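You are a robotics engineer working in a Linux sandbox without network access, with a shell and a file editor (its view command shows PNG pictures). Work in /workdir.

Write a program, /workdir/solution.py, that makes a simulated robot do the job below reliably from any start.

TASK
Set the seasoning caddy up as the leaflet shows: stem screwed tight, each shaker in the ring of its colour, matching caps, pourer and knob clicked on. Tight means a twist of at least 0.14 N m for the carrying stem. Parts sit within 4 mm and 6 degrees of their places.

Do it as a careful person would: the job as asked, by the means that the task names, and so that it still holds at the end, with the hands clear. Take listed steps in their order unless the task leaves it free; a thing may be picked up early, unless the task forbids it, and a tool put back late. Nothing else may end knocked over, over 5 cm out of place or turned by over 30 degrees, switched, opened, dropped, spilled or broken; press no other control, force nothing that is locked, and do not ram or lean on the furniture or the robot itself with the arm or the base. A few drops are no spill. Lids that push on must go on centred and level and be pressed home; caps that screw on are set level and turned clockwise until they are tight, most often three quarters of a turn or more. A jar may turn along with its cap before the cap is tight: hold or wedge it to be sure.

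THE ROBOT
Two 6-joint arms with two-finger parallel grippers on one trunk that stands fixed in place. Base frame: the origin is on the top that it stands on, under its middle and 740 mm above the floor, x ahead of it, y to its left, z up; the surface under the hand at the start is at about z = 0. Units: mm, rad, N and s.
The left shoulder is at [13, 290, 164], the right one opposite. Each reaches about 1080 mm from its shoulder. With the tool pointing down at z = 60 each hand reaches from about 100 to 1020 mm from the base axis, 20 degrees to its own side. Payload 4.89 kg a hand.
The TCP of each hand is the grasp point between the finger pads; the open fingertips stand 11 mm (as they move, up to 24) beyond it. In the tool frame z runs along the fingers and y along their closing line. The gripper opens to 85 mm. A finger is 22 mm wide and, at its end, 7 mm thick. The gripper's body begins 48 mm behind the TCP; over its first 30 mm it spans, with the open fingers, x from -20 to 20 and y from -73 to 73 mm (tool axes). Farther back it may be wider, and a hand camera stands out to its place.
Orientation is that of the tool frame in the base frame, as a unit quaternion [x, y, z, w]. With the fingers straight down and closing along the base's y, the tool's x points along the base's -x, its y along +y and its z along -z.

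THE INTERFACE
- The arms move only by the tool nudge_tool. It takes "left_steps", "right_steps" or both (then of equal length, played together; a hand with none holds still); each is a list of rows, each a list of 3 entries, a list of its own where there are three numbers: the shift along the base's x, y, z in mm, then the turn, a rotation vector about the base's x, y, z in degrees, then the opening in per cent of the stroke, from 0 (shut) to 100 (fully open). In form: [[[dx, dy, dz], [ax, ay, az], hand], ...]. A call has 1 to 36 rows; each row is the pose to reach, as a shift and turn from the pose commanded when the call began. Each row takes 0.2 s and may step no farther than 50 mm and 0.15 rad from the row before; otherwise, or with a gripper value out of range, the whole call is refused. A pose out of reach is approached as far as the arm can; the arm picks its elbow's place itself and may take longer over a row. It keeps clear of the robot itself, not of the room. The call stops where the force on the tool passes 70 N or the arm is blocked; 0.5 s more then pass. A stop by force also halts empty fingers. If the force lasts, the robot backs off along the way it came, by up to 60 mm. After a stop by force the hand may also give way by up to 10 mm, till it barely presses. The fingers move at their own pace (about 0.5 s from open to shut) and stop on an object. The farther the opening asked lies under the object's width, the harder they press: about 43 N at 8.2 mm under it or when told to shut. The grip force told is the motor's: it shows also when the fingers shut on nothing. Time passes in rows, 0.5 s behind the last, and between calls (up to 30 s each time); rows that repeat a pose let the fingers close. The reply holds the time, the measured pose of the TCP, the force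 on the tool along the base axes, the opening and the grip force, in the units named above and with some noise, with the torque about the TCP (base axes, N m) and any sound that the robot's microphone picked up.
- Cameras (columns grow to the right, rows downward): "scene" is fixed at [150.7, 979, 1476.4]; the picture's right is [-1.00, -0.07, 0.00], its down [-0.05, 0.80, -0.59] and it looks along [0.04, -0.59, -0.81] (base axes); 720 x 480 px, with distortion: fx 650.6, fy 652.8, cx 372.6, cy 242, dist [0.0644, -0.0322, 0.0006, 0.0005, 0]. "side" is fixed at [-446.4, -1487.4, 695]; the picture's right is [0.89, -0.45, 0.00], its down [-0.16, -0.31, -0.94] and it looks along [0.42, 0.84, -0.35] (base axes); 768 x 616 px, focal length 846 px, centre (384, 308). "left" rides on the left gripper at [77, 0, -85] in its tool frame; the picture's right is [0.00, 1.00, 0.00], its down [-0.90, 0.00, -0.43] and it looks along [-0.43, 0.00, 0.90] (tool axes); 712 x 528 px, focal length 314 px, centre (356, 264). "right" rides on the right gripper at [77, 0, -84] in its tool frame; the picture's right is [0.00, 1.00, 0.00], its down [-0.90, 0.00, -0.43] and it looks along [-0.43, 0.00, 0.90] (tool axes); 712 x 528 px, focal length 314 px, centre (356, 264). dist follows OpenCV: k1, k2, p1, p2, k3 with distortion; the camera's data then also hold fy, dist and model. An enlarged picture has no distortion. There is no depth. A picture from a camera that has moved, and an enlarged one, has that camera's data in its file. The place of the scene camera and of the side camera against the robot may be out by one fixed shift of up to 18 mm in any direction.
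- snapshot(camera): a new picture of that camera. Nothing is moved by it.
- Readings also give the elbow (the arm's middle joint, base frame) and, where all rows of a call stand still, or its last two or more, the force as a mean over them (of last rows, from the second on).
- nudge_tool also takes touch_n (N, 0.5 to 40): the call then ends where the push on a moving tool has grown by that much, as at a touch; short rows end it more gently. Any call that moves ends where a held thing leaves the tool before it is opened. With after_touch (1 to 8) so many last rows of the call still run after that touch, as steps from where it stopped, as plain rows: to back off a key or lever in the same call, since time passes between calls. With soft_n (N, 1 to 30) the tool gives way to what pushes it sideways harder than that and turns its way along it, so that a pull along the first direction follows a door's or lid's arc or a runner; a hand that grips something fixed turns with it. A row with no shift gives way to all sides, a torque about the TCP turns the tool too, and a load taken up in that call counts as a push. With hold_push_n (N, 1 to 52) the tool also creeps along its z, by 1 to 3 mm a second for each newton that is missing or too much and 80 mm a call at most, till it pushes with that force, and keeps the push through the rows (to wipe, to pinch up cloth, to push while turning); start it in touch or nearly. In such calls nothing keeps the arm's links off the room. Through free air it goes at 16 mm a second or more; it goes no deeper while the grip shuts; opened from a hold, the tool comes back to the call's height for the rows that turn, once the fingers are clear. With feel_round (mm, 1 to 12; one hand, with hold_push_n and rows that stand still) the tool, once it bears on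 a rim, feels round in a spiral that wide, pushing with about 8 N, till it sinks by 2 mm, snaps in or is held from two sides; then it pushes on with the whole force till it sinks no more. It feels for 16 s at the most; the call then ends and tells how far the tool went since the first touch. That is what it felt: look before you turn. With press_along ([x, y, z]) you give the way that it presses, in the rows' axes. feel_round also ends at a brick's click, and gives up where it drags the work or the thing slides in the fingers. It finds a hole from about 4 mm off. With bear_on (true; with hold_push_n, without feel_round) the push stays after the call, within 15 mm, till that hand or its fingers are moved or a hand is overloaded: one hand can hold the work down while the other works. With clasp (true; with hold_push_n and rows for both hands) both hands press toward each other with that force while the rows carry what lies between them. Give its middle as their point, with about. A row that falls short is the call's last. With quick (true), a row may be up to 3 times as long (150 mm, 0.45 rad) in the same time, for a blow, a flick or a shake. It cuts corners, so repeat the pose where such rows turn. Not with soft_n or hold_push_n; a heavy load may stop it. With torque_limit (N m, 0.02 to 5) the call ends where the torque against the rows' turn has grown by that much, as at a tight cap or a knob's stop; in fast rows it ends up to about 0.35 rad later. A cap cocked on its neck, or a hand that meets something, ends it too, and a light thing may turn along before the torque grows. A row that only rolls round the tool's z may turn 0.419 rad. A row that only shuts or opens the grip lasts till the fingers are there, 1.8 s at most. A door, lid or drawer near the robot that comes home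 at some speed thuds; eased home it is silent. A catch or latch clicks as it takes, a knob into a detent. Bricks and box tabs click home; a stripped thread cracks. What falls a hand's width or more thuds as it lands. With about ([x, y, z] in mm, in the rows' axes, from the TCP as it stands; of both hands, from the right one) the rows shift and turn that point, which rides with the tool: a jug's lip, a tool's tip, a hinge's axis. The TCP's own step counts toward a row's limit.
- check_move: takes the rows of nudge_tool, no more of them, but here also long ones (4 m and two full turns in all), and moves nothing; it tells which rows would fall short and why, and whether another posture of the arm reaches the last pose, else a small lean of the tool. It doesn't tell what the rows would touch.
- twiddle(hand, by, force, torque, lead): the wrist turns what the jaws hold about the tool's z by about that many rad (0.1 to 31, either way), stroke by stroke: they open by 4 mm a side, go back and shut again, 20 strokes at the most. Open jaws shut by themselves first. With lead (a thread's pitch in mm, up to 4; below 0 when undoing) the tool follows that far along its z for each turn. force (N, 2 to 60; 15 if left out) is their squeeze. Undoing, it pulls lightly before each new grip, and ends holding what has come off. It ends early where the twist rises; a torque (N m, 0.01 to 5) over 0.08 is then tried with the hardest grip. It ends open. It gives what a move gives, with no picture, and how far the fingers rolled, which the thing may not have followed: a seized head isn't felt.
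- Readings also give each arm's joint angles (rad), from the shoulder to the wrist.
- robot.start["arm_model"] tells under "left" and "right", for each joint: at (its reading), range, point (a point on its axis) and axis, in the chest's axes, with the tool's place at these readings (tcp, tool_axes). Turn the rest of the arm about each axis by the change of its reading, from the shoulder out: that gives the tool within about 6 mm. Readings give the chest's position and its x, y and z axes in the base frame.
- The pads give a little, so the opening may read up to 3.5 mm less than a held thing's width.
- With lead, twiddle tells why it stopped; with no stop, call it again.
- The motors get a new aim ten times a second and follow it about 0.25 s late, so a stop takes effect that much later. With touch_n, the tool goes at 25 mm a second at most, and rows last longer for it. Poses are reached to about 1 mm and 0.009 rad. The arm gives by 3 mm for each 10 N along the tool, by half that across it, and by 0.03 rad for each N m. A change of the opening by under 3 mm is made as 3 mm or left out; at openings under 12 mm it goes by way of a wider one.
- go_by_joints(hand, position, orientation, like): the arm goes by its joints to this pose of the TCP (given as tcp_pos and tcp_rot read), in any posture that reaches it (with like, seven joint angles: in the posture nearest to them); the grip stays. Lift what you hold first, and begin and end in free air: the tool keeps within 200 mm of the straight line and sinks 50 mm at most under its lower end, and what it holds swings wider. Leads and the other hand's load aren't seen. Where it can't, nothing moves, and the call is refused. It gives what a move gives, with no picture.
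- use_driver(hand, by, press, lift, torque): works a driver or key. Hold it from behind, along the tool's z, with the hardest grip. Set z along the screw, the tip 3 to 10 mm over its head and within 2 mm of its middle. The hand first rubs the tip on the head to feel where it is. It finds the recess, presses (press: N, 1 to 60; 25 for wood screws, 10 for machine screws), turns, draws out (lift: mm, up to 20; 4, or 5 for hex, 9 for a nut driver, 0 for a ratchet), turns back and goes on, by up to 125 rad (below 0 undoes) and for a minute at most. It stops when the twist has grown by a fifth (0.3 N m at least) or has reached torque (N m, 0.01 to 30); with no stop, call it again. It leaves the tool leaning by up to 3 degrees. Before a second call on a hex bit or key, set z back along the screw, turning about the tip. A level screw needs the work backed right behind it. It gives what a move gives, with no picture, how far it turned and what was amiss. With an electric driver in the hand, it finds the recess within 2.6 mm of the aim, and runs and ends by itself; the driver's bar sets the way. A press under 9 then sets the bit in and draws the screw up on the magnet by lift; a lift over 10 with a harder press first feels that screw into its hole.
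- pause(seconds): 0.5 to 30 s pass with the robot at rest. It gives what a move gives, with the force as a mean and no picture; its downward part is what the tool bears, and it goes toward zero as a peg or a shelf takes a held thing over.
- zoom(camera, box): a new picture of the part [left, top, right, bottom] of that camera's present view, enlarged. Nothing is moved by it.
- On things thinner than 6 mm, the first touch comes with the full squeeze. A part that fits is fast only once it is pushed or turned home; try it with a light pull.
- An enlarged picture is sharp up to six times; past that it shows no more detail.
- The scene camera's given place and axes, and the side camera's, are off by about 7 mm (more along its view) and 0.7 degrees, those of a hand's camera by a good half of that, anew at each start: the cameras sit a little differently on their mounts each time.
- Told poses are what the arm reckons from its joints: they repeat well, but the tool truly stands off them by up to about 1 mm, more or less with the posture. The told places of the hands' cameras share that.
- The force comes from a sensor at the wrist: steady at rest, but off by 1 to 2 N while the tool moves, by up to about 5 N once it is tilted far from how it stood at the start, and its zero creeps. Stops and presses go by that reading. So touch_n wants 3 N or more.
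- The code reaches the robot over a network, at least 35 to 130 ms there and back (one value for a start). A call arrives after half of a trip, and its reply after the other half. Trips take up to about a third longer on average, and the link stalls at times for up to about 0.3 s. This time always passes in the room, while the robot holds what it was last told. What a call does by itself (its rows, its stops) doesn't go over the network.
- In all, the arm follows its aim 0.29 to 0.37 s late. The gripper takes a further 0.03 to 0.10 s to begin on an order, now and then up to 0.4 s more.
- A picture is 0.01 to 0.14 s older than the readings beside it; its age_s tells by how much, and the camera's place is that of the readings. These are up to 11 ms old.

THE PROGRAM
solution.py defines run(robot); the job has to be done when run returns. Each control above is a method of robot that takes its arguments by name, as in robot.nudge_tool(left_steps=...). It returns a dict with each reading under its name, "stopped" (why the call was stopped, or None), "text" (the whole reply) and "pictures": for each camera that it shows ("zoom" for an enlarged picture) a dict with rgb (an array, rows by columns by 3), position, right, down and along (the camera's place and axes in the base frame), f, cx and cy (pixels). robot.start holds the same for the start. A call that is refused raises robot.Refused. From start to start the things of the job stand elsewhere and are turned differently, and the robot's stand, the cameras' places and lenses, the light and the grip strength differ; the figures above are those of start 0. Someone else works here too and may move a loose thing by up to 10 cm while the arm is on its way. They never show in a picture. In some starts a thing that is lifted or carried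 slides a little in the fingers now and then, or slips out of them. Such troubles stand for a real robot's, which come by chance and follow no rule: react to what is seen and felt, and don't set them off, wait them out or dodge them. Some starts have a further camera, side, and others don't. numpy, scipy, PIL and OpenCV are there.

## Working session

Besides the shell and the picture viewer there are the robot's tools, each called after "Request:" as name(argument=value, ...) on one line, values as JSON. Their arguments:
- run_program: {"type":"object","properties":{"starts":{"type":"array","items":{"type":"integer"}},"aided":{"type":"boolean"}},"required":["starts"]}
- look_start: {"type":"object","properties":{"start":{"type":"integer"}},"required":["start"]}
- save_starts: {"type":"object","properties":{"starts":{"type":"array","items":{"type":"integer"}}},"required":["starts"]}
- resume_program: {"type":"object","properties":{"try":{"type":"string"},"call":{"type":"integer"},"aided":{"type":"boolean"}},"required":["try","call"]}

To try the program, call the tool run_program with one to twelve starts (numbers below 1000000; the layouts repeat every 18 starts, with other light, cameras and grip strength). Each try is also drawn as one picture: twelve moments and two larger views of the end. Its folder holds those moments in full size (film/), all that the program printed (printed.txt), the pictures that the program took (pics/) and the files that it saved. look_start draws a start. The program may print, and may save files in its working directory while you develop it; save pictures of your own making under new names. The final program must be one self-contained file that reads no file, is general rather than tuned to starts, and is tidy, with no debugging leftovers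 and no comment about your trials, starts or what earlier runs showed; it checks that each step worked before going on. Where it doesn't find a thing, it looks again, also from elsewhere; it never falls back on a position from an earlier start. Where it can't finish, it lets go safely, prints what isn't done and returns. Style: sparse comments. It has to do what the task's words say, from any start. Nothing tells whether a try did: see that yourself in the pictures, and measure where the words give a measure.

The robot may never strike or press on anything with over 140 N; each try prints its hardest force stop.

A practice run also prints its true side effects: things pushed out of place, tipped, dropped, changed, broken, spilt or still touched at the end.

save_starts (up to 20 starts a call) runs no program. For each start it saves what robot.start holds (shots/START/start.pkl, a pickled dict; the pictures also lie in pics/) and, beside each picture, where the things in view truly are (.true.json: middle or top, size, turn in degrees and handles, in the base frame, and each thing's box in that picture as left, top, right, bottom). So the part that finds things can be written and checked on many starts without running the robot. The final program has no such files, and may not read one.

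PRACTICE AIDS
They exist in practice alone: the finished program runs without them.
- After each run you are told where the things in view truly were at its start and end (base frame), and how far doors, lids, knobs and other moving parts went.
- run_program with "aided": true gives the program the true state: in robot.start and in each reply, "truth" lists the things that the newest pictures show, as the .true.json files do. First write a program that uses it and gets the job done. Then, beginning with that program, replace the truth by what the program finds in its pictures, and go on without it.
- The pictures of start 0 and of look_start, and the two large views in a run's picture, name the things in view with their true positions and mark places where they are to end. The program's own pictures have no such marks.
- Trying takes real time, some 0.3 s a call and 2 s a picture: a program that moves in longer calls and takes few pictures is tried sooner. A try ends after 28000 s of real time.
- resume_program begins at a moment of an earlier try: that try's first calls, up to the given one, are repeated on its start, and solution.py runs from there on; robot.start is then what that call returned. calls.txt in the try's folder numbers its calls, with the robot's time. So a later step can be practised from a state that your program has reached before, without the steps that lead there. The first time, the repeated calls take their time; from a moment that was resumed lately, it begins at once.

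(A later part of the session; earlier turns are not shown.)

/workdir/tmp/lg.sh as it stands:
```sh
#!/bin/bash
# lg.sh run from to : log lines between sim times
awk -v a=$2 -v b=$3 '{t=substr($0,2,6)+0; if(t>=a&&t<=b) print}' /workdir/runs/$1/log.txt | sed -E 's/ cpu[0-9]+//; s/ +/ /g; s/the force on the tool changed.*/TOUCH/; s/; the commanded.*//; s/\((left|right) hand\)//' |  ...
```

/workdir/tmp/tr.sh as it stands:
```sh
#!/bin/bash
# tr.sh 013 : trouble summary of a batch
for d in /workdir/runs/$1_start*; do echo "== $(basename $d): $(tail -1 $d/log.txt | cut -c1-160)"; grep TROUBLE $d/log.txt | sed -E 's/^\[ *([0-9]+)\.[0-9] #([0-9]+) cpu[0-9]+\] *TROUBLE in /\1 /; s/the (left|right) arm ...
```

Request:
run_program(starts=[54,57,59,60,61,62,63,65,67,69,70,71])

```text
start 54: the program ran to its end; ended at 818 s after 421 calls; force stops 0; side effects: none; picture: runs/016_start54/film.png
truly, at the start (base frame, mm): caddy block middle [339.0, -89.0, 22.0], turned -33.0 degrees; paprika shaker middle [315.0, 160.0, 45.0], turned -96.0 degrees; pepper shaker middle [410.0, 146.0, 45.0], turned -123.0 degrees; garlic shaker middle [325.0, 266.0, 45.0], turned 120.0 degrees; salt shaker middle [104.0, 137.0, 37.0], turned -82.0 degrees; oil cruet middle [250.0, 357.0, 63.0], turned 169.0 degrees; measuring scoop middle [186.0, 286.0, 21.0], turned 177.0 degrees; red cap middle [263.0, -396.0, 16.0], turned -54.0 degrees; black cap middle [482.0, -316.0, 14.0], turned -138.0 degrees; yellow cap middle [174.0, -367.0, 8.0], turned 173.0 degrees; blue cap middle [347.0, -408.0, 16.0], turned 76.0 degrees; oil pourer middle [305.0, -495.0, 19.0], turned 93.0 degrees; carrying stem middle [423.0, -320.0, 70.0], turned -90.0 degrees; wooden knob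 middle [332.0, -308.0, 25.0], turned -25.0 degrees; caddy leaflet middle [628.0, -83.0, 133.0], turned -89.0 degrees; shaker board middle [323.0, 240.0, 4.0], turned -96.0 degrees
truly, at the end (base frame, mm): caddy block middle [338.0, -89.0, 22.0], turned -33.0 degrees; paprika shaker middle [264.0, 9.0, 49.0], turned -113.0 degrees; pepper shaker middle [320.0, -28.0, 49.0], turned 100.0 degrees; garlic shaker middle [227.0, -50.0, 49.0], turned 72.0 degrees; salt shaker middle [283.0, -87.0, 49.0], turned -114.0 degrees; oil cruet middle [438.0, -117.0, 67.0], turned 106.0 degrees; measuring scoop middle [378.0, -165.0, 28.0], turned -33.0 degrees; red cap middle [264.0, 9.0, 83.0], turned 18.0 degrees; black cap middle [320.0, -28.0, 83.0], turned -123.0 degrees; yellow cap middle [227.0, -50.0, 83.0], turned -160.0 degrees; blue cap middle [283.0, -87.0, 83.0], turned 132.0 degrees; oil pourer middle [438.0, -117.0, 133.0], turned -123.0 degrees; carrying stem middle [359.0, -78.0, 94.0], turned -45.0 degrees; wooden knob middle [359.0, -78.0, 161.0], turned -40.0 degrees; caddy leaflet middle [628.0, -83.0, 133.0], turned -89.0 degrees; shaker board middle [323.0, 240.0, 4.0], turned -96.0 degrees

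start 57: the program ran to its end; ended at 938 s after 482 calls; force stops 0; side effects: none; picture: runs/016_start57/film.png
truly, at the start (base frame, mm): caddy block middle [326.0, 73.0, 22.0], turned -91.0 degrees; paprika shaker middle [329.0, 314.0, 45.0], turned -93.0 degrees; pepper shaker middle [470.0, 262.0, 37.0], turned -2.0 degrees; garlic shaker middle [328.0, 394.0, 45.0], turned -93.0 degrees; salt shaker middle [132.0, 308.0, 22.0], turned 90.0 degrees; oil cruet middle [355.0, 509.0, 63.0], turned 180.0 degrees; measuring scoop middle [204.0, 426.0, 20.0], turned -32.0 degrees; red cap middle [245.0, -255.0, 14.0], turned -69.0 degrees; black cap middle [266.0, -185.0, 16.0], turned -4.0 degrees; yellow cap middle [201.0, -379.0, 8.0], turned -32.0 degrees; blue cap middle [364.0, -271.0, 16.0], turned 22.0 degrees; oil pourer middle [518.0, -239.0, 11.0], turned -14.0 degrees; carrying stem middle [443.0, -164.0, 70.0], turned -89.0 degrees; wooden knob middle [165.0, -106.0, 17.0], turned 89.0 degrees; teal t-shirt middle [613.0, 558.0, 11.0], its own corners (two of the hem, then the upper outer ends) [[567.0, 715.0, 9.0], [659.0, 715.0, 10.0], [713.0, 613.0, 10.0], [512.0, 613.0, 10.0]], the middle of its top edge [613.0, 741.0, 2.0], 28% lying open; shaker board middle [333.0, 394.0, 4.0], turned -93.0 degrees
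truly, at the end (base frame, mm): caddy block middle [326.0, 73.0, 22.0], turned -91.0 degrees; paprika shaker middle [368.0, 189.0, 49.0], turned -109.0 degrees; pepper shaker middle [367.0, 122.0, 49.0], turned -107.0 degrees; garlic shaker middle [301.0, 189.0, 49.0], turned -138.0 degrees; salt shaker middle [299.0, 122.0, 49.0], turned -110.0 degrees; oil cruet middle [354.0, -25.0, 67.0], turned 89.0 degrees; measuring scoop middle [282.0, 0.0, 28.0], turned -92.0 degrees; red cap middle [368.0, 189.0, 83.0], turned -38.0 degrees; black cap middle [367.0, 122.0, 83.0], turned 25.0 degrees; yellow cap middle [301.0, 189.0, 84.0], turned -33.0 degrees; blue cap middle [299.0, 122.0, 83.0], turned 30.0 degrees; oil pourer middle [354.0, -25.0, 133.0], turned -106.0 degrees; carrying stem middle [345.0, 61.0, 94.0], turned -159.0 degrees; wooden knob middle [345.0, 61.0, 161.0], turned 87.0 degrees; caddy leaflet middle [633.0, 30.0, 133.0], turned -89.0 degrees; shaker board middle [333.0, 394.0, 4.0], turned -93.0 degrees

start 59: the program ran to its end; ended at 462 s after 208 calls; force stops 0; side effects: none; picture: runs/016_start59/film.png
truly, at the start (base frame, mm): caddy block middle [266.0, -24.0, 22.0], turned -89.0 degrees; paprika shaker middle [47.0, 188.0, 37.0], turned 171.0 degrees; pepper shaker middle [85.0, 305.0, 22.0], turned 92.0 degrees; garlic shaker middle [261.0, 283.0, 45.0], turned -86.0 degrees; salt shaker middle [191.0, 203.0, 45.0], turned -86.0 degrees; oil cruet middle [423.0, 39.0, 55.0], turned -28.0 degrees; measuring scoop middle [373.0, 357.0, 24.0], turned 90.0 degrees; red cap middle [219.0, -405.0, 16.0], turned -8.0 degrees; black cap middle [130.0, -255.0, 8.0], turned 76.0 degrees; yellow cap middle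 [234.0, -277.0, 16.0], turned -17.0 degrees; blue cap middle [320.0, -306.0, 16.0], turned -65.0 degrees; oil pourer middle [443.0, -170.0, 10.0], turned 50.0 degrees; carrying stem middle [380.0, -242.0, 70.0], turned -86.0 degrees; wooden knob middle [414.0, -298.0, 25.0], turned -95.0 degrees; caddy leaflet middle [591.0, -64.0, 133.0], turned -87.0 degrees; cap board middle [316.0, -327.0, 13.0], turned -86.0 degrees
truly, at the end (base frame, mm): caddy block middle [266.0, -24.0, 22.0], turned -89.0 degrees; paprika shaker middle [305.0, 91.0, 49.0], turned -158.0 degrees; pepper shaker middle [306.0, 24.0, 49.0], turned 34.0 degrees; garlic shaker middle [237.0, 92.0, 49.0], turned -131.0 degrees; salt shaker middle [238.0, 23.0, 49.0], turned -100.0 degrees; oil cruet middle [423.0, 39.0, 55.0], turned -28.0 degrees; measuring scoop middle [373.0, 357.0, 24.0], turned 90.0 degrees; red cap middle [219.0, -405.0, 16.0], turned -8.0 degrees; black cap middle [130.0, -255.0, 8.0], turned 76.0 degrees; yellow cap middle [234.0, -277.0, 16.0], turned -17.0 degrees; blue cap middle [320.0, -306.0, 16.0], turned -65.0 degrees; oil pourer middle [443.0, -170.0, 10.0], turned 50.0 degrees; carrying stem middle [287.0, -36.0, 94.0], turned -50.0 degrees; wooden knob middle [287.0, -36.0, 161.0], turned -49.0 degrees; cap board middle [316.0, -327.0, 13.0], turned -86.0 degrees; shaker board middle [266.0, 283.0, 4.0], turned -86.0 degrees

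start 60: the program ran to its end; ended at 940 s after 479 calls; force stops 0; side effects: none; picture: runs/016_start60/film.png
truly, at the start (base frame, mm): caddy block middle [299.0, -27.0, 22.0], turned -13.0 degrees; paprika shaker middle [295.0, 250.0, 45.0], turned -85.0 degrees; pepper shaker middle [453.0, 143.0, 37.0], turned -101.0 degrees; garlic shaker middle [284.0, 330.0, 45.0], turned -85.0 degrees; salt shaker middle [180.0, 240.0, 45.0], turned 0.0 degrees; oil cruet middle [390.0, 351.0, 63.0], turned -73.0 degrees; measuring scoop middle [187.0, 360.0, 24.0], turned 102.0 degrees; red cap middle [299.0, -314.0, 16.0], turned -86.0 degrees; black cap middle [198.0, -265.0, 8.0], turned 100.0 degrees; yellow cap middle [291.0, -387.0, 16.0], turned -104.0 degrees; blue cap middle [367.0, -271.0, 16.0], turned 29.0 degrees; oil pourer middle [463.0, -334.0, 19.0], turned 35.0 degrees; carrying stem middle [446.0, -202.0, 70.0], turned -86.0 degrees; wooden knob middle [134.0, -180.0, 17.0], turned -136.0 degrees; teal t-shirt middle [613.0, 508.0, 11.0], its own corners (two of the hem, then the upper outer ends) [[567.0, 665.0, 9.0], [659.0, 665.0, 10.0], [713.0, 563.0, 10.0], [512.0, 563.0, 10.0]], the middle of its top edge [613.0, 691.0, 2.0], 28% lying open; caddy leaflet middle [641.0, -18.0, 133.0], turned -88.0 degrees
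truly, at the end (base frame, mm): caddy block middle [298.0, -27.0, 22.0], turned -13.0 degrees; paprika shaker middle [195.0, 40.0, 49.0], turned -129.0 degrees; pepper shaker middle [261.0, 24.0, 49.0], turned -130.0 degrees; garlic shaker middle [179.0, -27.0, 49.0], turned -128.0 degrees; salt shaker middle [245.0, -43.0, 49.0], turned 2.0 degrees; oil cruet middle [401.0, -21.0, 67.0], turned -117.0 degrees; measuring scoop middle [361.0, -86.0, 28.0], turned -14.0 degrees; red cap middle [195.0, 40.0, 83.0], turned -24.0 degrees; black cap middle [261.0, 24.0, 84.0], turned 132.0 degrees; yellow cap middle [179.0, -27.0, 83.0], turned -28.0 degrees; blue cap middle [245.0, -43.0, 83.0], turned 121.0 degrees; oil pourer middle [401.0, -21.0, 133.0], turned -43.0 degrees; carrying stem middle [315.0, -10.0, 94.0], turned -49.0 degrees; wooden knob middle [315.0, -10.0, 161.0], turned -119.0 degrees; shaker board middle [289.0, 330.0, 4.0], turned -85.0 degrees; cap board middle [382.0, -287.0, 13.0], turned -86.0 degrees

start 61: the program ran to its end; ended at 872 s after 438 calls; force stops 0; side effects: none; picture: runs/016_start61/film.png
truly, at the start (base frame, mm): caddy block middle [241.0, -50.0, 22.0], turned -89.0 degrees; paprika shaker middle [227.0, 186.0, 45.0], turned 59.0 degrees; pepper shaker middle [456.0, 188.0, 22.0], turned -95.0 degrees; garlic shaker middle [224.0, 300.0, 45.0], turned 30.0 degrees; salt shaker middle [81.0, 185.0, 37.0], turned 22.0 degrees; oil cruet middle [353.0, 280.0, 63.0], turned -90.0 degrees; measuring scoop middle [319.0, 452.0, 16.0], turned -10.0 degrees; red cap middle [187.0, -336.0, 16.0], turned 8.0 degrees; black cap middle [121.0, -249.0, 8.0], turned 23.0 degrees; yellow cap middle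 [505.0, -436.0, 8.0], turned -33.0 degrees; blue cap middle [266.0, -344.0, 16.0], turned -3.0 degrees; oil pourer middle [423.0, -200.0, 11.0], turned 161.0 degrees; carrying stem middle [373.0, -270.0, 70.0], turned -90.0 degrees; wooden knob middle [436.0, -304.0, 17.0], turned -129.0 degrees; caddy leaflet middle [590.0, -83.0, 133.0], turned -94.0 degrees; cap board middle [303.0, -350.0, 13.0], turned -90.0 degrees
truly, at the end (base frame, mm): caddy block middle [241.0, -50.0, 22.0], turned -89.0 degrees; paprika shaker middle [281.0, 65.0, 49.0], turned 44.0 degrees; pepper shaker middle [280.0, -3.0, 49.0], turned -125.0 degrees; garlic shaker middle [212.0, 66.0, 49.0], turned -29.0 degrees; salt shaker middle [213.0, -2.0, 49.0], turned 9.0 degrees; oil cruet middle [272.0, -149.0, 67.0], turned -150.0 degrees; measuring scoop middle [200.0, -126.0, 28.0], turned -89.0 degrees; red cap middle [280.0, 66.0, 84.0], turned 39.0 degrees; black cap middle [280.0, -3.0, 83.0], turned 54.0 degrees; yellow cap middle [212.0, 66.0, 83.0], turned 58.0 degrees; blue cap middle [213.0, -2.0, 83.0], turned 58.0 degrees; oil pourer middle [272.0, -149.0, 133.0], turned 152.0 degrees; carrying stem middle [261.0, -62.0, 94.0], turned -41.0 degrees; wooden knob middle [261.0, -62.0, 161.0], turned -84.0 degrees; caddy leaflet middle [590.0, -83.0, 133.0], turned -94.0 degrees; cap board middle [303.0, -350.0, 13.0], turned -90.0 degrees

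start 62: the program ran to its end; ended at 1118 s after 569 calls; force stops 0; side effects: none; picture: runs/016_start62/film.png
truly, at the start (base frame, mm): caddy block middle [280.0, 13.0, 22.0], turned -42.0 degrees; paprika shaker middle [353.0, 247.0, 45.0], turned -7.0 degrees; pepper shaker middle [378.0, 521.0, 37.0], turned -152.0 degrees; garlic shaker middle [318.0, 325.0, 45.0], turned -90.0 degrees; salt shaker middle [141.0, 238.0, 22.0], turned -84.0 degrees; oil cruet middle [485.0, 280.0, 55.0], turned -69.0 degrees; measuring scoop middle [183.0, 355.0, 21.0], turned -142.0 degrees; red cap middle [204.0, -314.0, 8.0], turned 26.0 degrees; black cap middle [272.0, -256.0, 16.0], turned -90.0 degrees; yellow cap middle [136.0, -208.0, 8.0], turned 122.0 degrees; blue cap middle [358.0, -284.0, 16.0], turned 103.0 degrees; oil pourer middle [496.0, -250.0, 10.0], turned 0.0 degrees; carrying stem middle [423.0, -220.0, 70.0], turned -90.0 degrees; wooden knob middle [529.0, -407.0, 17.0], turned -90.0 degrees; caddy leaflet middle [632.0, 64.0, 133.0], turned -90.0 degrees; teal t-shirt middle [613.0, 508.0, 11.0], its own corners (two of the hem, then the upper outer ends) [[567.0, 665.0, 9.0], [659.0, 665.0, 10.0], [713.0, 563.0, 10.0], [512.0, 563.0, 10.0]], the middle of its top edge [613.0, 691.0, 2.0], 28% lying open
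truly, at the end (base frame, mm): caddy block middle [280.0, 13.0, 22.0], turned -42.0 degrees; paprika shaker middle [220.0, 121.0, 49.0], turned -34.0 degrees; pepper shaker middle [272.0, 76.0, 49.0], turned 16.0 degrees; garlic shaker middle [175.0, 70.0, 49.0], turned -166.0 degrees; salt shaker middle [226.0, 25.0, 49.0], turned -116.0 degrees; oil cruet middle [372.0, -32.0, 67.0], turned -112.0 degrees; measuring scoop middle [369.0, -215.0, 20.0], turned -143.0 degrees; red cap middle [220.0, 121.0, 83.0], turned 86.0 degrees; black cap middle [272.0, 76.0, 83.0], turned -43.0 degrees; blue cap middle [226.0, 25.0, 83.0], turned -164.0 degrees; oil pourer middle [372.0, -32.0, 133.0], turned -161.0 degrees; carrying stem middle [302.0, 20.0, 94.0], turned -55.0 degrees; wooden knob middle [302.0, 20.0, 161.0], turned -26.0 degrees; cap board middle [353.0, -300.0, 13.0], turned -90.0 degrees; caddy leaflet middle [632.0, 64.0, 133.0], turned -90.0 degrees; towel middle [404.0, -531.0, 21.0], its own corners [[264.0, -512.0, 1.0], [397.0, -594.0, 3.0], [503.0, -447.0, 1.0], [388.0, -587.0, 21.0]], 20% lying open

start 63: the program ran to its end; ended at 1500 s after 710 calls; force stops 0; side effects: none; picture: runs/016_start63/film.png
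truly, at the start (base frame, mm): caddy block middle [262.0, -7.0, 22.0], turned -39.0 degrees; paprika shaker middle [314.0, 236.0, 45.0], turned -96.0 degrees; pepper shaker middle [481.0, 90.0, 37.0], turned 115.0 degrees; garlic shaker middle [318.0, 316.0, 45.0], turned -96.0 degrees; salt shaker middle [204.0, 250.0, 45.0], turned 43.0 degrees; oil cruet middle [589.0, 285.0, 55.0], turned 89.0 degrees; measuring scoop middle [364.0, 416.0, 21.0], turned 94.0 degrees; red cap middle [234.0, -316.0, 16.0], turned -171.0 degrees; black cap middle [491.0, -237.0, 12.0], turned -156.0 degrees; yellow cap middle [634.0, -319.0, 8.0], turned 46.0 degrees; blue cap middle [371.0, -308.0, 16.0], turned 78.0 degrees; oil pourer middle [479.0, -110.0, 11.0], turned -9.0 degrees; carrying stem middle [423.0, -220.0, 70.0], turned -90.0 degrees; wooden knob middle [177.0, -228.0, 17.0], turned 112.0 degrees; caddy leaflet middle [646.0, 2.0, 133.0], turned -86.0 degrees; cap board middle [353.0, -300.0, 13.0], turned -90.0 degrees
truly, at the end (base frame, mm): caddy block middle [262.0, -7.0, 22.0], turned -39.0 degrees; paprika shaker middle [196.0, 97.0, 49.0], turned -134.0 degrees; pepper shaker middle [250.0, 53.0, 49.0], turned -147.0 degrees; garlic shaker middle [154.0, 44.0, 49.0], turned 174.0 degrees; salt shaker middle [207.0, 1.0, 49.0], turned -42.0 degrees; oil cruet middle [358.0, -46.0, 67.0], turned 50.0 degrees; measuring scoop middle [364.0, 416.0, 21.0], turned 94.0 degrees; red cap middle [196.0, 97.0, 83.0], turned -108.0 degrees; black cap middle [250.0, 53.0, 83.0], turned -106.0 degrees; yellow cap middle [154.0, 44.0, 83.0], turned 112.0 degrees; blue cap middle [207.0, 1.0, 83.0], turned 99.0 degrees; oil pourer middle [479.0, -110.0, 11.0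], turned -9.0 degrees; carrying stem middle [284.0, 1.0, 94.0], turned -52.0 degrees; wooden knob middle [284.0, 1.0, 161.0], turned 132.0 degrees; towel middle [404.0, -531.0, 21.0], its own corners [[264.0, -512.0, 1.0], [397.0, -594.0, 3.0], [503.0, -447.0, 1.0], [388.0, -587.0, 21.0]], 20% lying open; cap board middle [353.0, -300.0, 13.0], turned -90.0 degrees

start 65: the program ran to its end; ended at 1074 s after 587 calls; force stops 0; side effects: sc scoop is still touched; picture: runs/016_start65/film.png
truly, at the start (base frame, mm): caddy block middle [240.0, -24.0, 22.0], turned -79.0 degrees; paprika shaker middle [229.0, 197.0, 45.0], turned -135.0 degrees; pepper shaker middle [288.0, 443.0, 37.0], turned 138.0 degrees; garlic shaker middle [268.0, 275.0, 45.0], turned -90.0 degrees; salt shaker middle [86.0, 211.0, 22.0], turned 99.0 degrees; oil cruet middle [390.0, 86.0, 55.0], turned 7.0 degrees; measuring scoop middle [172.0, 366.0, 21.0], turned 93.0 degrees; red cap middle [189.0, -381.0, 16.0], turned 154.0 degrees; black cap middle [430.0, -106.0, 8.0], turned 110.0 degrees; yellow cap middle [549.0, -337.0, 8.0], turned 74.0 degrees; blue cap middle [283.0, -320.0, 16.0], turned -90.0 degrees; oil pourer middle [243.0, -229.0, 19.0], turned 15.0 degrees; carrying stem middle [373.0, -270.0, 70.0], turned -90.0 degrees; wooden knob middle [58.0, -241.0, 17.0], turned -170.0 degrees; caddy leaflet middle [589.0, 8.0, 133.0], turned -95.0 degrees; teal t-shirt middle [563.0, 458.0, 11.0], its own corners (two of the hem, then the upper outer ends) [[517.0, 615.0, 9.0], [609.0, 615.0, 10.0], [663.0, 513.0, 10.0], [462.0, 513.0, 10.0]], the middle of its top edge [563.0, 641.0, 2.0], 28% lying open
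truly, at the end (base frame, mm): caddy block middle [240.0, -24.0, 22.0], turned -79.0 degrees; paprika shaker middle [258.0, 97.0, 49.0], turned -153.0 degrees; pepper shaker middle [271.0, 32.0, 49.0], turned 89.0 degrees; garlic shaker middle [190.0, 85.0, 49.0], turned 19.0 degrees; salt shaker middle [203.0, 17.0, 49.0], turned 128.0 degrees; oil cruet middle [289.0, -115.0, 67.0], turned -12.0 degrees; measuring scoop middle [399.0, 188.0, 169.0], turned 49.0 degrees; red cap middle [258.0, 97.0, 83.0], turned -150.0 degrees; black cap middle [271.0, 32.0, 83.0], turned 105.0 degrees; yellow cap middle [190.0, 85.0, 83.0], turned 144.0 degrees; blue cap middle [203.0, 17.0, 83.0], turned -5.0 degrees; oil pourer middle [289.0, -115.0, 133.0], turned -93.0 degrees; carrying stem middle [262.0, -32.0, 94.0], turned 14.0 degrees; wooden knob middle [262.0, -32.0, 161.0], turned -175.0 degrees; shaker board middle [274.0, 273.0, 4.0], turned -90.0 degrees; caddy leaflet middle [589.0, 8.0, 133.0], turned -95.0 degrees

start 67: the program ran to its end; ended at 782 s after 396 calls; force stops 0; side effects: none; picture: runs/016_start67/film.png
truly, at the start (base frame, mm): caddy block middle [312.0, -12.0, 22.0], turned -91.0 degrees; paprika shaker middle [323.0, 195.0, 45.0], turned -90.0 degrees; pepper shaker middle [368.0, 471.0, 37.0], turned -174.0 degrees; garlic shaker middle [278.0, 284.0, 45.0], turned -29.0 degrees; salt shaker middle [243.0, 200.0, 45.0], turned -90.0 degrees; oil cruet middle [458.0, 48.0, 55.0], turned -103.0 degrees; measuring scoop middle [424.0, 271.0, 24.0], turned -107.0 degrees; red cap middle [208.0, -332.0, 16.0], turned 76.0 degrees; black cap middle [250.0, -242.0, 16.0], turned -41.0 degrees; yellow cap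 middle [441.0, -410.0, 14.0], turned -28.0 degrees; blue cap middle [303.0, -354.0, 16.0], turned -144.0 degrees; oil pourer middle [433.0, -287.0, 19.0], turned 154.0 degrees; carrying stem middle [382.0, -269.0, 70.0], turned -90.0 degrees; wooden knob middle [459.0, -116.0, 17.0], turned -167.0 degrees; teal t-shirt middle [613.0, 458.0, 11.0], its own corners (two of the hem, then the upper outer ends) [[567.0, 615.0, 9.0], [659.0, 615.0, 10.0], [713.0, 513.0, 10.0], [512.0, 513.0, 10.0]], the middle of its top edge [613.0, 641.0, 2.0], 28% lying open; caddy leaflet middle [609.0, -73.0, 133.0], turned -89.0 degrees
truly, at the end (base frame, mm): caddy block middle [312.0, -12.0, 22.0], turned -91.0 degrees; paprika shaker middle [354.0, 103.0, 49.0], turned -106.0 degrees; pepper shaker middle [353.0, 36.0, 49.0], turned -41.0 degrees; garlic shaker middle [286.0, 104.0, 49.0], turned -59.0 degrees; salt shaker middle [285.0, 36.0, 49.0], turned -151.0 degrees; oil cruet middle [341.0, -110.0, 67.0], turned -119.0 degrees; measuring scoop middle [270.0, -86.0, 28.0], turned -90.0 degrees; red cap middle [354.0, 103.0, 83.0], turned 135.0 degrees; black cap middle [353.0, 36.0, 83.0], turned -12.0 degrees; yellow cap middle [286.0, 104.0, 83.0], turned 41.0 degrees; blue cap middle [285.0, 36.0, 83.0], turned -85.0 degrees; oil pourer middle [341.0, -110.0, 133.0], turned -168.0 degrees; carrying stem middle [332.0, -24.0, 94.0], turned -58.0 degrees; wooden knob middle [332.0, -24.0, 161.0], turned -153.0 degrees; caddy leaflet middle [609.0, -73.0, 133.0], turned -89.0 degrees; cap board middle [311.0, -349.0, 13.0], turned -90.0 degrees

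start 69: the program ran to its end; ended at 979 s after 515 calls; force stops 0; side effects: none; picture: runs/016_start69/film.png
truly, at the start (base frame, mm): caddy block middle [269.0, -81.0, 22.0], turned -96.0 degrees; paprika shaker middle [318.0, 139.0, 45.0], turned -88.0 degrees; pepper shaker middle [441.0, 38.0, 37.0], turned 149.0 degrees; garlic shaker middle [354.0, 244.0, 45.0], turned -148.0 degrees; salt shaker middle [239.0, 153.0, 45.0], turned 79.0 degrees; oil cruet middle [509.0, 158.0, 42.0], turned 56.0 degrees; measuring scoop middle [351.0, 347.0, 20.0], turned -43.0 degrees; red cap middle [243.0, -454.0, 16.0], turned 27.0 degrees; black cap middle [413.0, -214.0, 8.0], turned 67.0 degrees; yellow cap middle [225.0, -334.0, 14.0], turned 48.0 degrees; blue cap middle [366.0, -359.0, 16.0], turned -94.0 degrees; oil pourer middle [298.0, -343.0, 19.0], turned -30.0 degrees; carrying stem middle [423.0, -320.0, 70.0], turned -90.0 degrees; wooden knob middle [544.0, -409.0, 17.0], turned -2.0 degrees; caddy leaflet middle [624.0, -38.0, 133.0], turned -93.0 degrees; towel middle [404.0, -631.0, 21.0], its own corners [[264.0, -612.0, 1.0], [398.0, -694.0, 3.0], [503.0, -547.0, 1.0], [388.0, -687.0, 21.0]], 20% lying open
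truly, at the end (base frame, mm): caddy block middle [269.0, -81.0, 22.0], turned -96.0 degrees; paprika shaker middle [321.0, 31.0, 49.0], turned -94.0 degrees; pepper shaker middle [314.0, -36.0, 49.0], turned 129.0 degrees; garlic shaker middle [251.0, 38.0, 49.0], turned 179.0 degrees; salt shaker middle [247.0, -31.0, 49.0], turned 103.0 degrees; oil cruet middle [289.0, -182.0, 67.0], turned -99.0 degrees; measuring scoop middle [221.0, -151.0, 28.0], turned -95.0 degrees; red cap middle [321.0, 31.0, 83.0], turned 126.0 degrees; black cap middle [314.0, -36.0, 83.0], turned 122.0 degrees; yellow cap middle [251.0, 38.0, 83.0], turned 69.0 degrees; blue cap middle [247.0, -31.0, 83.0], turned -40.0 degrees; oil pourer middle [289.0, -182.0, 133.0], turned 86.0 degrees; carrying stem middle [288.0, -95.0, 94.0], turned -50.0 degrees; wooden knob middle [288.0, -95.0, 161.0], turned 52.0 degrees; caddy leaflet middle [625.0, -38.0, 133.0], turned -93.0 degrees; shaker board middle [315.0, 219.0, 4.0], turned -88.0 degrees

start 70: the program ran to its end; ended at 1066 s after 524 calls; force stops 0; side effects: none; picture: runs/016_start70/film.png
truly, at the start (base frame, mm): caddy block middle [302.0, -67.0, 22.0], turned -89.0 degrees; paprika shaker middle [329.0, 156.0, 45.0], turned -85.0 degrees; pepper shaker middle [219.0, 299.0, 45.0], turned 108.0 degrees; garlic shaker middle [317.0, 235.0, 45.0], turned -85.0 degrees; salt shaker middle [213.0, 155.0, 45.0], turned -9.0 degrees; oil cruet middle [400.0, 176.0, 63.0], turned -108.0 degrees; measuring scoop middle [341.0, 435.0, 16.0], turned -24.0 degrees; red cap middle [191.0, -403.0, 8.0], turned -35.0 degrees; yellow cap middle [376.0, -486.0, 16.0], turned 79.0 degrees; blue cap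 middle [395.0, -381.0, 16.0], turned -11.0 degrees; oil pourer middle [176.0, -505.0, 10.0], turned 29.0 degrees; carrying stem middle [423.0, -320.0, 70.0], turned -90.0 degrees; wooden knob middle [553.0, -415.0, 17.0], turned 87.0 degrees; caddy leaflet middle [619.0, -121.0, 133.0], turned -90.0 degrees; towel middle [404.0, -631.0, 21.0], its own corners [[264.0, -612.0, 1.0], [398.0, -694.0, 3.0], [503.0, -547.0, 1.0], [388.0, -687.0, 21.0]], 20% lying open; shaker board middle [322.0, 236.0, 4.0], turned -85.0 degrees
truly, at the end (base frame, mm): caddy block middle [302.0, -67.0, 22.0], turned -89.0 degrees; paprika shaker middle [341.0, 49.0, 49.0], turned -99.0 degrees; pepper shaker middle [341.0, -18.0, 49.0], turned -86.0 degrees; garlic shaker middle [273.0, 49.0, 49.0], turned -114.0 degrees; salt shaker middle [273.0, -19.0, 49.0], turned -52.0 degrees; oil cruet middle [334.0, -164.0, 67.0], turned -137.0 degrees; measuring scoop middle [261.0, -143.0, 28.0], turned -89.0 degrees; red cap middle [341.0, 49.0, 83.0], turned 15.0 degrees; black cap middle [341.0, -18.0, 83.0], turned -39.0 degrees; yellow cap middle [273.0, 49.0, 83.0], turned 167.0 degrees; blue cap middle [273.0, -19.0, 84.0], turned 50.0 degrees; oil pourer middle [334.0, -164.0, 133.0], turned -73.0 degrees; carrying stem middle [322.0, -79.0, 94.0], turned -39.0 degrees; wooden knob middle [322.0, -79.0, 161.0], turned 117.0 degrees; cap board middle [353.0, -400.0, 13.0], turned -90.0 degrees; caddy leaflet middle [619.0, -121.0, 133.0], turned -90.0 degrees

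start 71: the program ran to its end; ended at 818 s after 422 calls; force stops 0; side effects: none; picture: runs/016_start71/film.png
truly, at the start (base frame, mm): caddy block middle [318.0, 5.0, 22.0], turned -92.0 degrees; paprika shaker middle [331.0, 249.0, 45.0], turned -88.0 degrees; pepper shaker middle [418.0, 420.0, 45.0], turned -29.0 degrees; garlic shaker middle [324.0, 329.0, 45.0], turned -88.0 degrees; salt shaker middle [250.0, 239.0, 45.0], turned -50.0 degrees; oil cruet middle [402.0, 270.0, 63.0], turned 45.0 degrees; measuring scoop middle [212.0, 361.0, 24.0], turned -81.0 degrees; red cap middle [286.0, -346.0, 16.0], turned 171.0 degrees; black cap middle [250.0, -263.0, 16.0], turned -176.0 degrees; yellow cap middle [469.0, -384.0, 14.0], turned 92.0 degrees; blue cap middle [316.0, -270.0, 16.0], turned -87.0 degrees; oil pourer middle [296.0, -403.0, 19.0], turned 51.0 degrees; carrying stem middle [404.0, -215.0, 70.0], turned -87.0 degrees; wooden knob middle [312.0, -190.0, 25.0], turned -104.0 degrees; caddy leaflet middle [636.0, 53.0, 133.0], turned -96.0 degrees; shaker board middle [329.0, 329.0, 4.0], turned -88.0 degrees
truly, at the end (base frame, mm): caddy block middle [318.0, 5.0, 22.0], turned -92.0 degrees; paprika shaker middle [362.0, 120.0, 49.0], turned -106.0 degrees; pepper shaker middle [359.0, 53.0, 49.0], turned 119.0 degrees; garlic shaker middle [295.0, 123.0, 49.0], turned -120.0 degrees; salt shaker middle [293.0, 55.0, 49.0], turned -37.0 degrees; oil cruet middle [345.0, -95.0, 67.0], turned -3.0 degrees; measuring scoop middle [273.0, -68.0, 28.0], turned -93.0 degrees; red cap middle [362.0, 120.0, 83.0], turned -116.0 degrees; black cap middle [359.0, 53.0, 83.0], turned -104.0 degrees; yellow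 cap middle [295.0, 123.0, 83.0], turned 160.0 degrees; blue cap middle [293.0, 55.0, 83.0], turned 1.0 degrees; oil pourer middle [345.0, -95.0, 133.0], turned -153.0 degrees; carrying stem middle [338.0, -7.0, 94.0], turned -55.0 degrees; wooden knob middle [338.0, -7.0, 161.0], turned -75.0 degrees; shaker board middle [329.0, 329.0, 4.0], turned -88.0 degrees; caddy leaflet middle [636.0, 53.0, 133.0], turned -96.0 degrees
```

```bash
cd /workdir; tmp/tr.sh 016
```

```text
== 016_start54: [ 817.8 #421 cpu76] END not done: [] tries {'knob': 1}
   251 pick knob : the knob has moved
== 016_start57: [ 937.5 #482 cpu98] END not done: [] tries {'yellow cap': 7, 'blue cap': 1}
   629,630,632,633,635,636,638 travel left : no clear way
   719 pick blue cap : the blue cap has moved
== 016_start59: [ 461.6 #208 cpu56] STOPPED
   447,449,450,452,454,456,458,459,461 travel left : no clear way
== 016_start60: [ 939.8 #479 cpu89] END not done: [] tries {'scoop': 4}
   794 press scoop : the scoop did not go home
== 016_start61: [ 872.0 #438 cpu75] END not done: [] tries {}
== 016_start62: [1117.7 #569 cpu103] STOPPED
   384 pick yellow shaker : it slipped out of the fingers
   437 travel left : it slipped out of the fingers
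   998,1065 hand_over scoop : the fingers did not get the part
== 016_start63: [1499.7 #710 cpu339] STOPPED
   387 pick black shaker : the black shaker has moved
   454 travel left : it slipped out of the fingers
   760 pick pourer : the pourer is not where it was
   898,1052,1196,1350,1499 seek pourer : the pourer is not in sight
== 016_start65: [1073.8 #587 cpu103] STOPPED
   116 pick stem : it slipped out of the fingers
   392 travel left : it slipped out of the fingers
   603 pick black cap : the black cap has moved
   922 hand_over scoop : the scoop slid in the fingers
   947,968,990,1009,1032,1052,1072 hand_over scoop : the fingers did not get the part
== 016_start67: [ 782.4 #396 cpu82] END not done: [] tries {'pourer': 1}
   702 insert pourer : the pourer did not go in
== 016_start69: [ 979.0 #515 cpu128] END not done: [] tries {'pourer': 1}
   791 travel left : it slipped out of the fingers
== 016_start70: [1065.6 #524 cpu119] END not done: [] tries {'knob': 1, 'pourer': 7, 'scoop': 1}
   261 pick knob : the knob has moved
   699 pick pourer : the fingers did not get the part
   708 pick pourer : the pourer is not where it was
   796 pick pourer : the pourer has moved
   850 pick pourer : the fingers did not get the part
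   855 pick pourer : the pourer is not where it was
   997 travel left : it slipped out of the fingers
== 016_start71: [ 817.9 #422 cpu95] END not done: [] tries {}
```

```bash
cd /workdir; tmp/lg.sh 016_start59 440 450 150; tmp/lg.sh 016_start57 622 645 150 | grep -v recover | uniq | head -20; for r in 54 57 60 61 67 69 70 71; do echo $r snaps $(grep -c "snap" runs/016_start$r/log.txt); done; for r in "57 yellow" "60 black" "61 red" "70 blue"; do set -- $r; echo == $r; awk "/place $2 cap/{f=1} f&&/ pick /&&!/$2 cap/{exit} f" runs/016_start$1/log.txt | grep -E "snap|insert|press|sighting" | sed -E 's/ cpu[0-9]+//; s/ +/ /g' | cut -c1-120; done
```

```text
[ 443.1 #198] ~ blue shaker q0.56 d[-0.5 -0.6 0.2] 0.9deg
[ 443.1 #198] sighting blue shaker q0.56 True views1
[ 443.1 #198] pick red cap
[ 443.1 #198] access red cap left w44 op68 tilt1 lean0
[ 447.2 #200] TROUBLE in travel left : no clear way
[ 447.2 #200] recover 
[ 447.2 #200] pick red cap
[ 447.2 #200] access red cap left w44 op68 tilt1 lean0
[ 449.1 #201] TROUBLE in travel left : no clear way
[ 449.1 #201] recover 
[ 449.1 #201] pick red cap
[ 449.1 #201] access red cap left w44 op68 tilt1 lean0
[ 622.7 #290] . r {} pos[367.7, 121.5, 115.4] F[-3.5, -2.6, 25.2] w14.4 snap
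[ 622.7 #290] lean right [ -0. -0. -12.] -> z115.4 F[-3.5 -2.6 25.2]
[ 624.0 #291] lean right [-3. -3.1 24. ] -> z115.6 F[0.8 0.6 7.8]
[ 626.1 #293] ~ black cap q0.60 d[0.2 1.1 0.8] 0.3deg
[ 626.1 #293] sighting black cap q0.60 True views1
[ 626.1 #293] pick yellow cap
[ 626.1 #293] access yellow cap left w44 op68 tilt1 lean0
[ 629.0 #295] TROUBLE in travel left : no clear way
[ 629.0 #295] pick yellow cap
[ 629.0 #295] access yellow cap left w44 op68 tilt1 lean0
[ 630.5 #296] TROUBLE in travel left : no clear way
[ 630.5 #296] pick yellow cap
[ 630.5 #296] access yellow cap left w44 op68 tilt1 lean0
[ 632.0 #297] TROUBLE in travel left : no clear way
[ 632.0 #297] pick yellow cap
[ 632.0 #297] access yellow cap left w44 op68 tilt1 lean0
[ 633.5 #298] TROUBLE in travel left : no clear way
[ 633.5 #298] pick yellow cap
[ 633.5 #298] access yellow cap left w44 op68 tilt1 lean0
[ 635.0 #299] TROUBLE in travel left : no clear way
54 snaps 6
57 snaps 6
60 snaps 6
61 snaps 6
67 snaps 6
69 snaps 6
70 snaps 6
71 snaps 6
== 57 yellow
[ 685.5 #324] insert yellow cap short 1.7 side [-0. 0.2]
[ 686.9 #325] . l {} pos[304.4, 191.5, 103.0] F[-0.7, -0.7, -0.3] w56.0 snap
[ 689.0 #327] sighting yellow cap q0.73 True views1
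[ 689.0 #327] press yellow cap
[ 709.7 #341] sighting yellow cap q0.69 True views1
== 60 black
[ 515.6 #232] insert black cap short 1.7 side [-0.1 0.3]
[ 517.0 #233] . r {} pos[256.9, 27.6, 102.3] F[0.5, 0.2, 0.7] w54.8 snap
[ 519.2 #235] sighting black cap q0.61 True views1
[ 519.2 #235] press black cap
[ 541.1 #250] sighting black cap q0.68 True views1
== 61 red
[ 506.8 #223] insert red cap short 2.1 side [-0.3 0.2]
[ 508.1 #224] . l {} pos[279.3, 66.1, 101.1] F[0.0, 0.4, 0.0] w54.9 snap
[ 510.3 #226] sighting red cap q0.66 True views1
[ 510.3 #226] press red cap
[ 531.2 #240] sighting red cap q0.72 True views1
== 70 blue
[ 619.4 #289] insert blue cap short 1.1 side [0.3 0.1]
[ 620.8 #290] . r {} pos[272.7, -18.8, 101.8] F[0.8, 0.6, 0.4] w55.1 snap
[ 623.0 #292] sighting blue cap q0.72 True views1
[ 623.0 #292] press blue cap
[ 644.3 #307] sighting blue cap q0.73 True views1
```

```bash
cd /workdir; tmp/lg.sh 016_start57 678 710 150; tmp/lg.sh 016_start70 612 622 150; grep -h "snap" runs/016_*/log.txt | awk '{print $(NF-1)}' | sed 's/\..*//' | sort | uniq -c
```

```text
[ 681.5 #321] . l {'touch_n': 4} pos[304.3, 191.2, 104.3] F[-1.1, -0.9, 0.6] w44.5 row 10 : TOUCH
[ 682.9 #322] lean left [ -0. -0. -12.] -> z104.0 F[-0.7 -0.7 10.9]
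[ 684.2 #323] lean left [ -0. -0. -10.7] -> z103.8 F[-2.8 -0.3 20. ]
[ 685.5 #324] lean left [-1.7 0.6 19.4] -> z104.2 F[-0.2 -0.5 3.2]
[ 685.5 #324] insert yellow cap short 1.7 side [-0. 0.2]
[ 686.9 #325] . l {} pos[304.4, 191.5, 103.0] F[-0.7, -0.7, -0.3] w56.0 snap
[ 689.0 #327] ~ yellow cap q0.73 d[0.4 0.2 2.7] 0.3deg
[ 689.0 #327] sighting yellow cap q0.73 True views1
[ 689.0 #327] press yellow cap
[ 698.8 #333] . l {'touch_n': 4} pos[299.0, 189.7, 117.5] F[-0.3, 0.7, 0.4] w14.4 row 14 : TOUCH
[ 700.1 #334] lean left [ -0. -0. -12.] -> z117.3 F[-2.6 1.8 10.9]
[ 701.4 #335] lean left [ -0. -0. -12.] -> z116.7 F[-4.5 2.8 21.8]
[ 703.2 #336] lean left [ -0. -0. -12.] -> z116.7 F[-7. 4.7 32.9]
[ 704.5 #337] lean left [ -0. -0. -12.] -> z116.6 F[-7.2 4.1 43.1]
[ 705.8 #338] lean left [-0. -0. -6.3] -> z116.6 F[-8.3 4.5 48.1]
[ 707.6 #339] . l {} pos[298.5, 190.2, 117.3] F[-1.0, -0.8, -0.2] w13.7 row 3 : the held thing left the tool
[ 707.6 #339] lean left [-8. 3.8 47.7] -> z117.3 F[-1. -0.8 -0.2]
[ 709.7 #341] ~ yellow cap q0.69 d[ 1.6 -0.8 2.8] 0.5deg
[ 709.7 #341] sighting yellow cap q0.69 True views1
[ 709.7 #341] pick blue cap
[ 709.7 #341] access blue cap right w44 op68 tilt0 lean0
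[ 614.0 #285] . r {'touch_n': 4} pos[273.8, -18.7, 103.5] F[0.7, 0.9, 0.9] w44.6 row 10 : TOUCH
[ 615.4 #286] lean right [ -0. -0. -12.] -> z103.3 F[ 0.5 0. 11. ]
[ 616.7 #287] lean right [ -0. -0. -10.9] -> z102.8 F[-0.5 -0.9 19.7]
[ 618.1 #288] lean right [-0. -0. -2.2] -> z102.4 F[-1.4 -0.1 20.2]
[ 619.4 #289] lean right [-2.1 -1. 19.3] -> z102.7 F[0.7 0.6 4. ]
[ 619.4 #289] insert blue cap short 1.1 side [0.3 0.1]
[ 620.8 #290] . r {} pos[272.7, -18.8, 101.8] F[0.8, 0.6, 0.4] w55.1 snap
      2 w12
      2 w13
     17 w14
      1 w17
      4 w20
     10 w37
      1 w38
      7 w43
     18 w44
      2 w54
      1 w55
      1 w56
```

```bash
cd /workdir && ls && wc -l src/* && cat build.sh
```

```text
__pycache__
bak
build.sh
devlib.py
pics
runs
shots
solution.py
src
start0
tmp
  106 src/a_head.py
  174 src/b_shapes.py
  165 src/c_view.py
  188 src/c_w_fit.py
  104 src/d_arm.py
  250 src/e_rig.py
   91 src/f_parts.py
  231 src/g_scene.py
  215 src/h_plan.py
  354 src/i_job.py
 1878 total
#!/bin/bash
# build.sh            -> final solution.py
# build.sh dev [code] -> with instrumentation, and extra code appended
cd /workdir
cat $(ls src/*.py | LC_ALL=C sort) > solution.py
if [ "$1" = dev ]; then cat tmp/devwrap.py >> solution.py; echo "$2" >> solution.py; fi
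rm -f tmp/STOP
python3 -m py_compile solution.py && wc -l solution.py
## 28 Dec 10:30: push ramp (Rig.push/lean/rub), draw_clear (rolling), set_down, review added; dev limits LIMIT_T/LIMIT_TRIES; batch 013 = starts 36..51
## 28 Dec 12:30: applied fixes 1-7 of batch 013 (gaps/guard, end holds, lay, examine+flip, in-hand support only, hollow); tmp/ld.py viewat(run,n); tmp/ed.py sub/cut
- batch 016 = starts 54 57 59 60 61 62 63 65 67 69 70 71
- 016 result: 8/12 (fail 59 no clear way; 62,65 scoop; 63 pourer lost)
```

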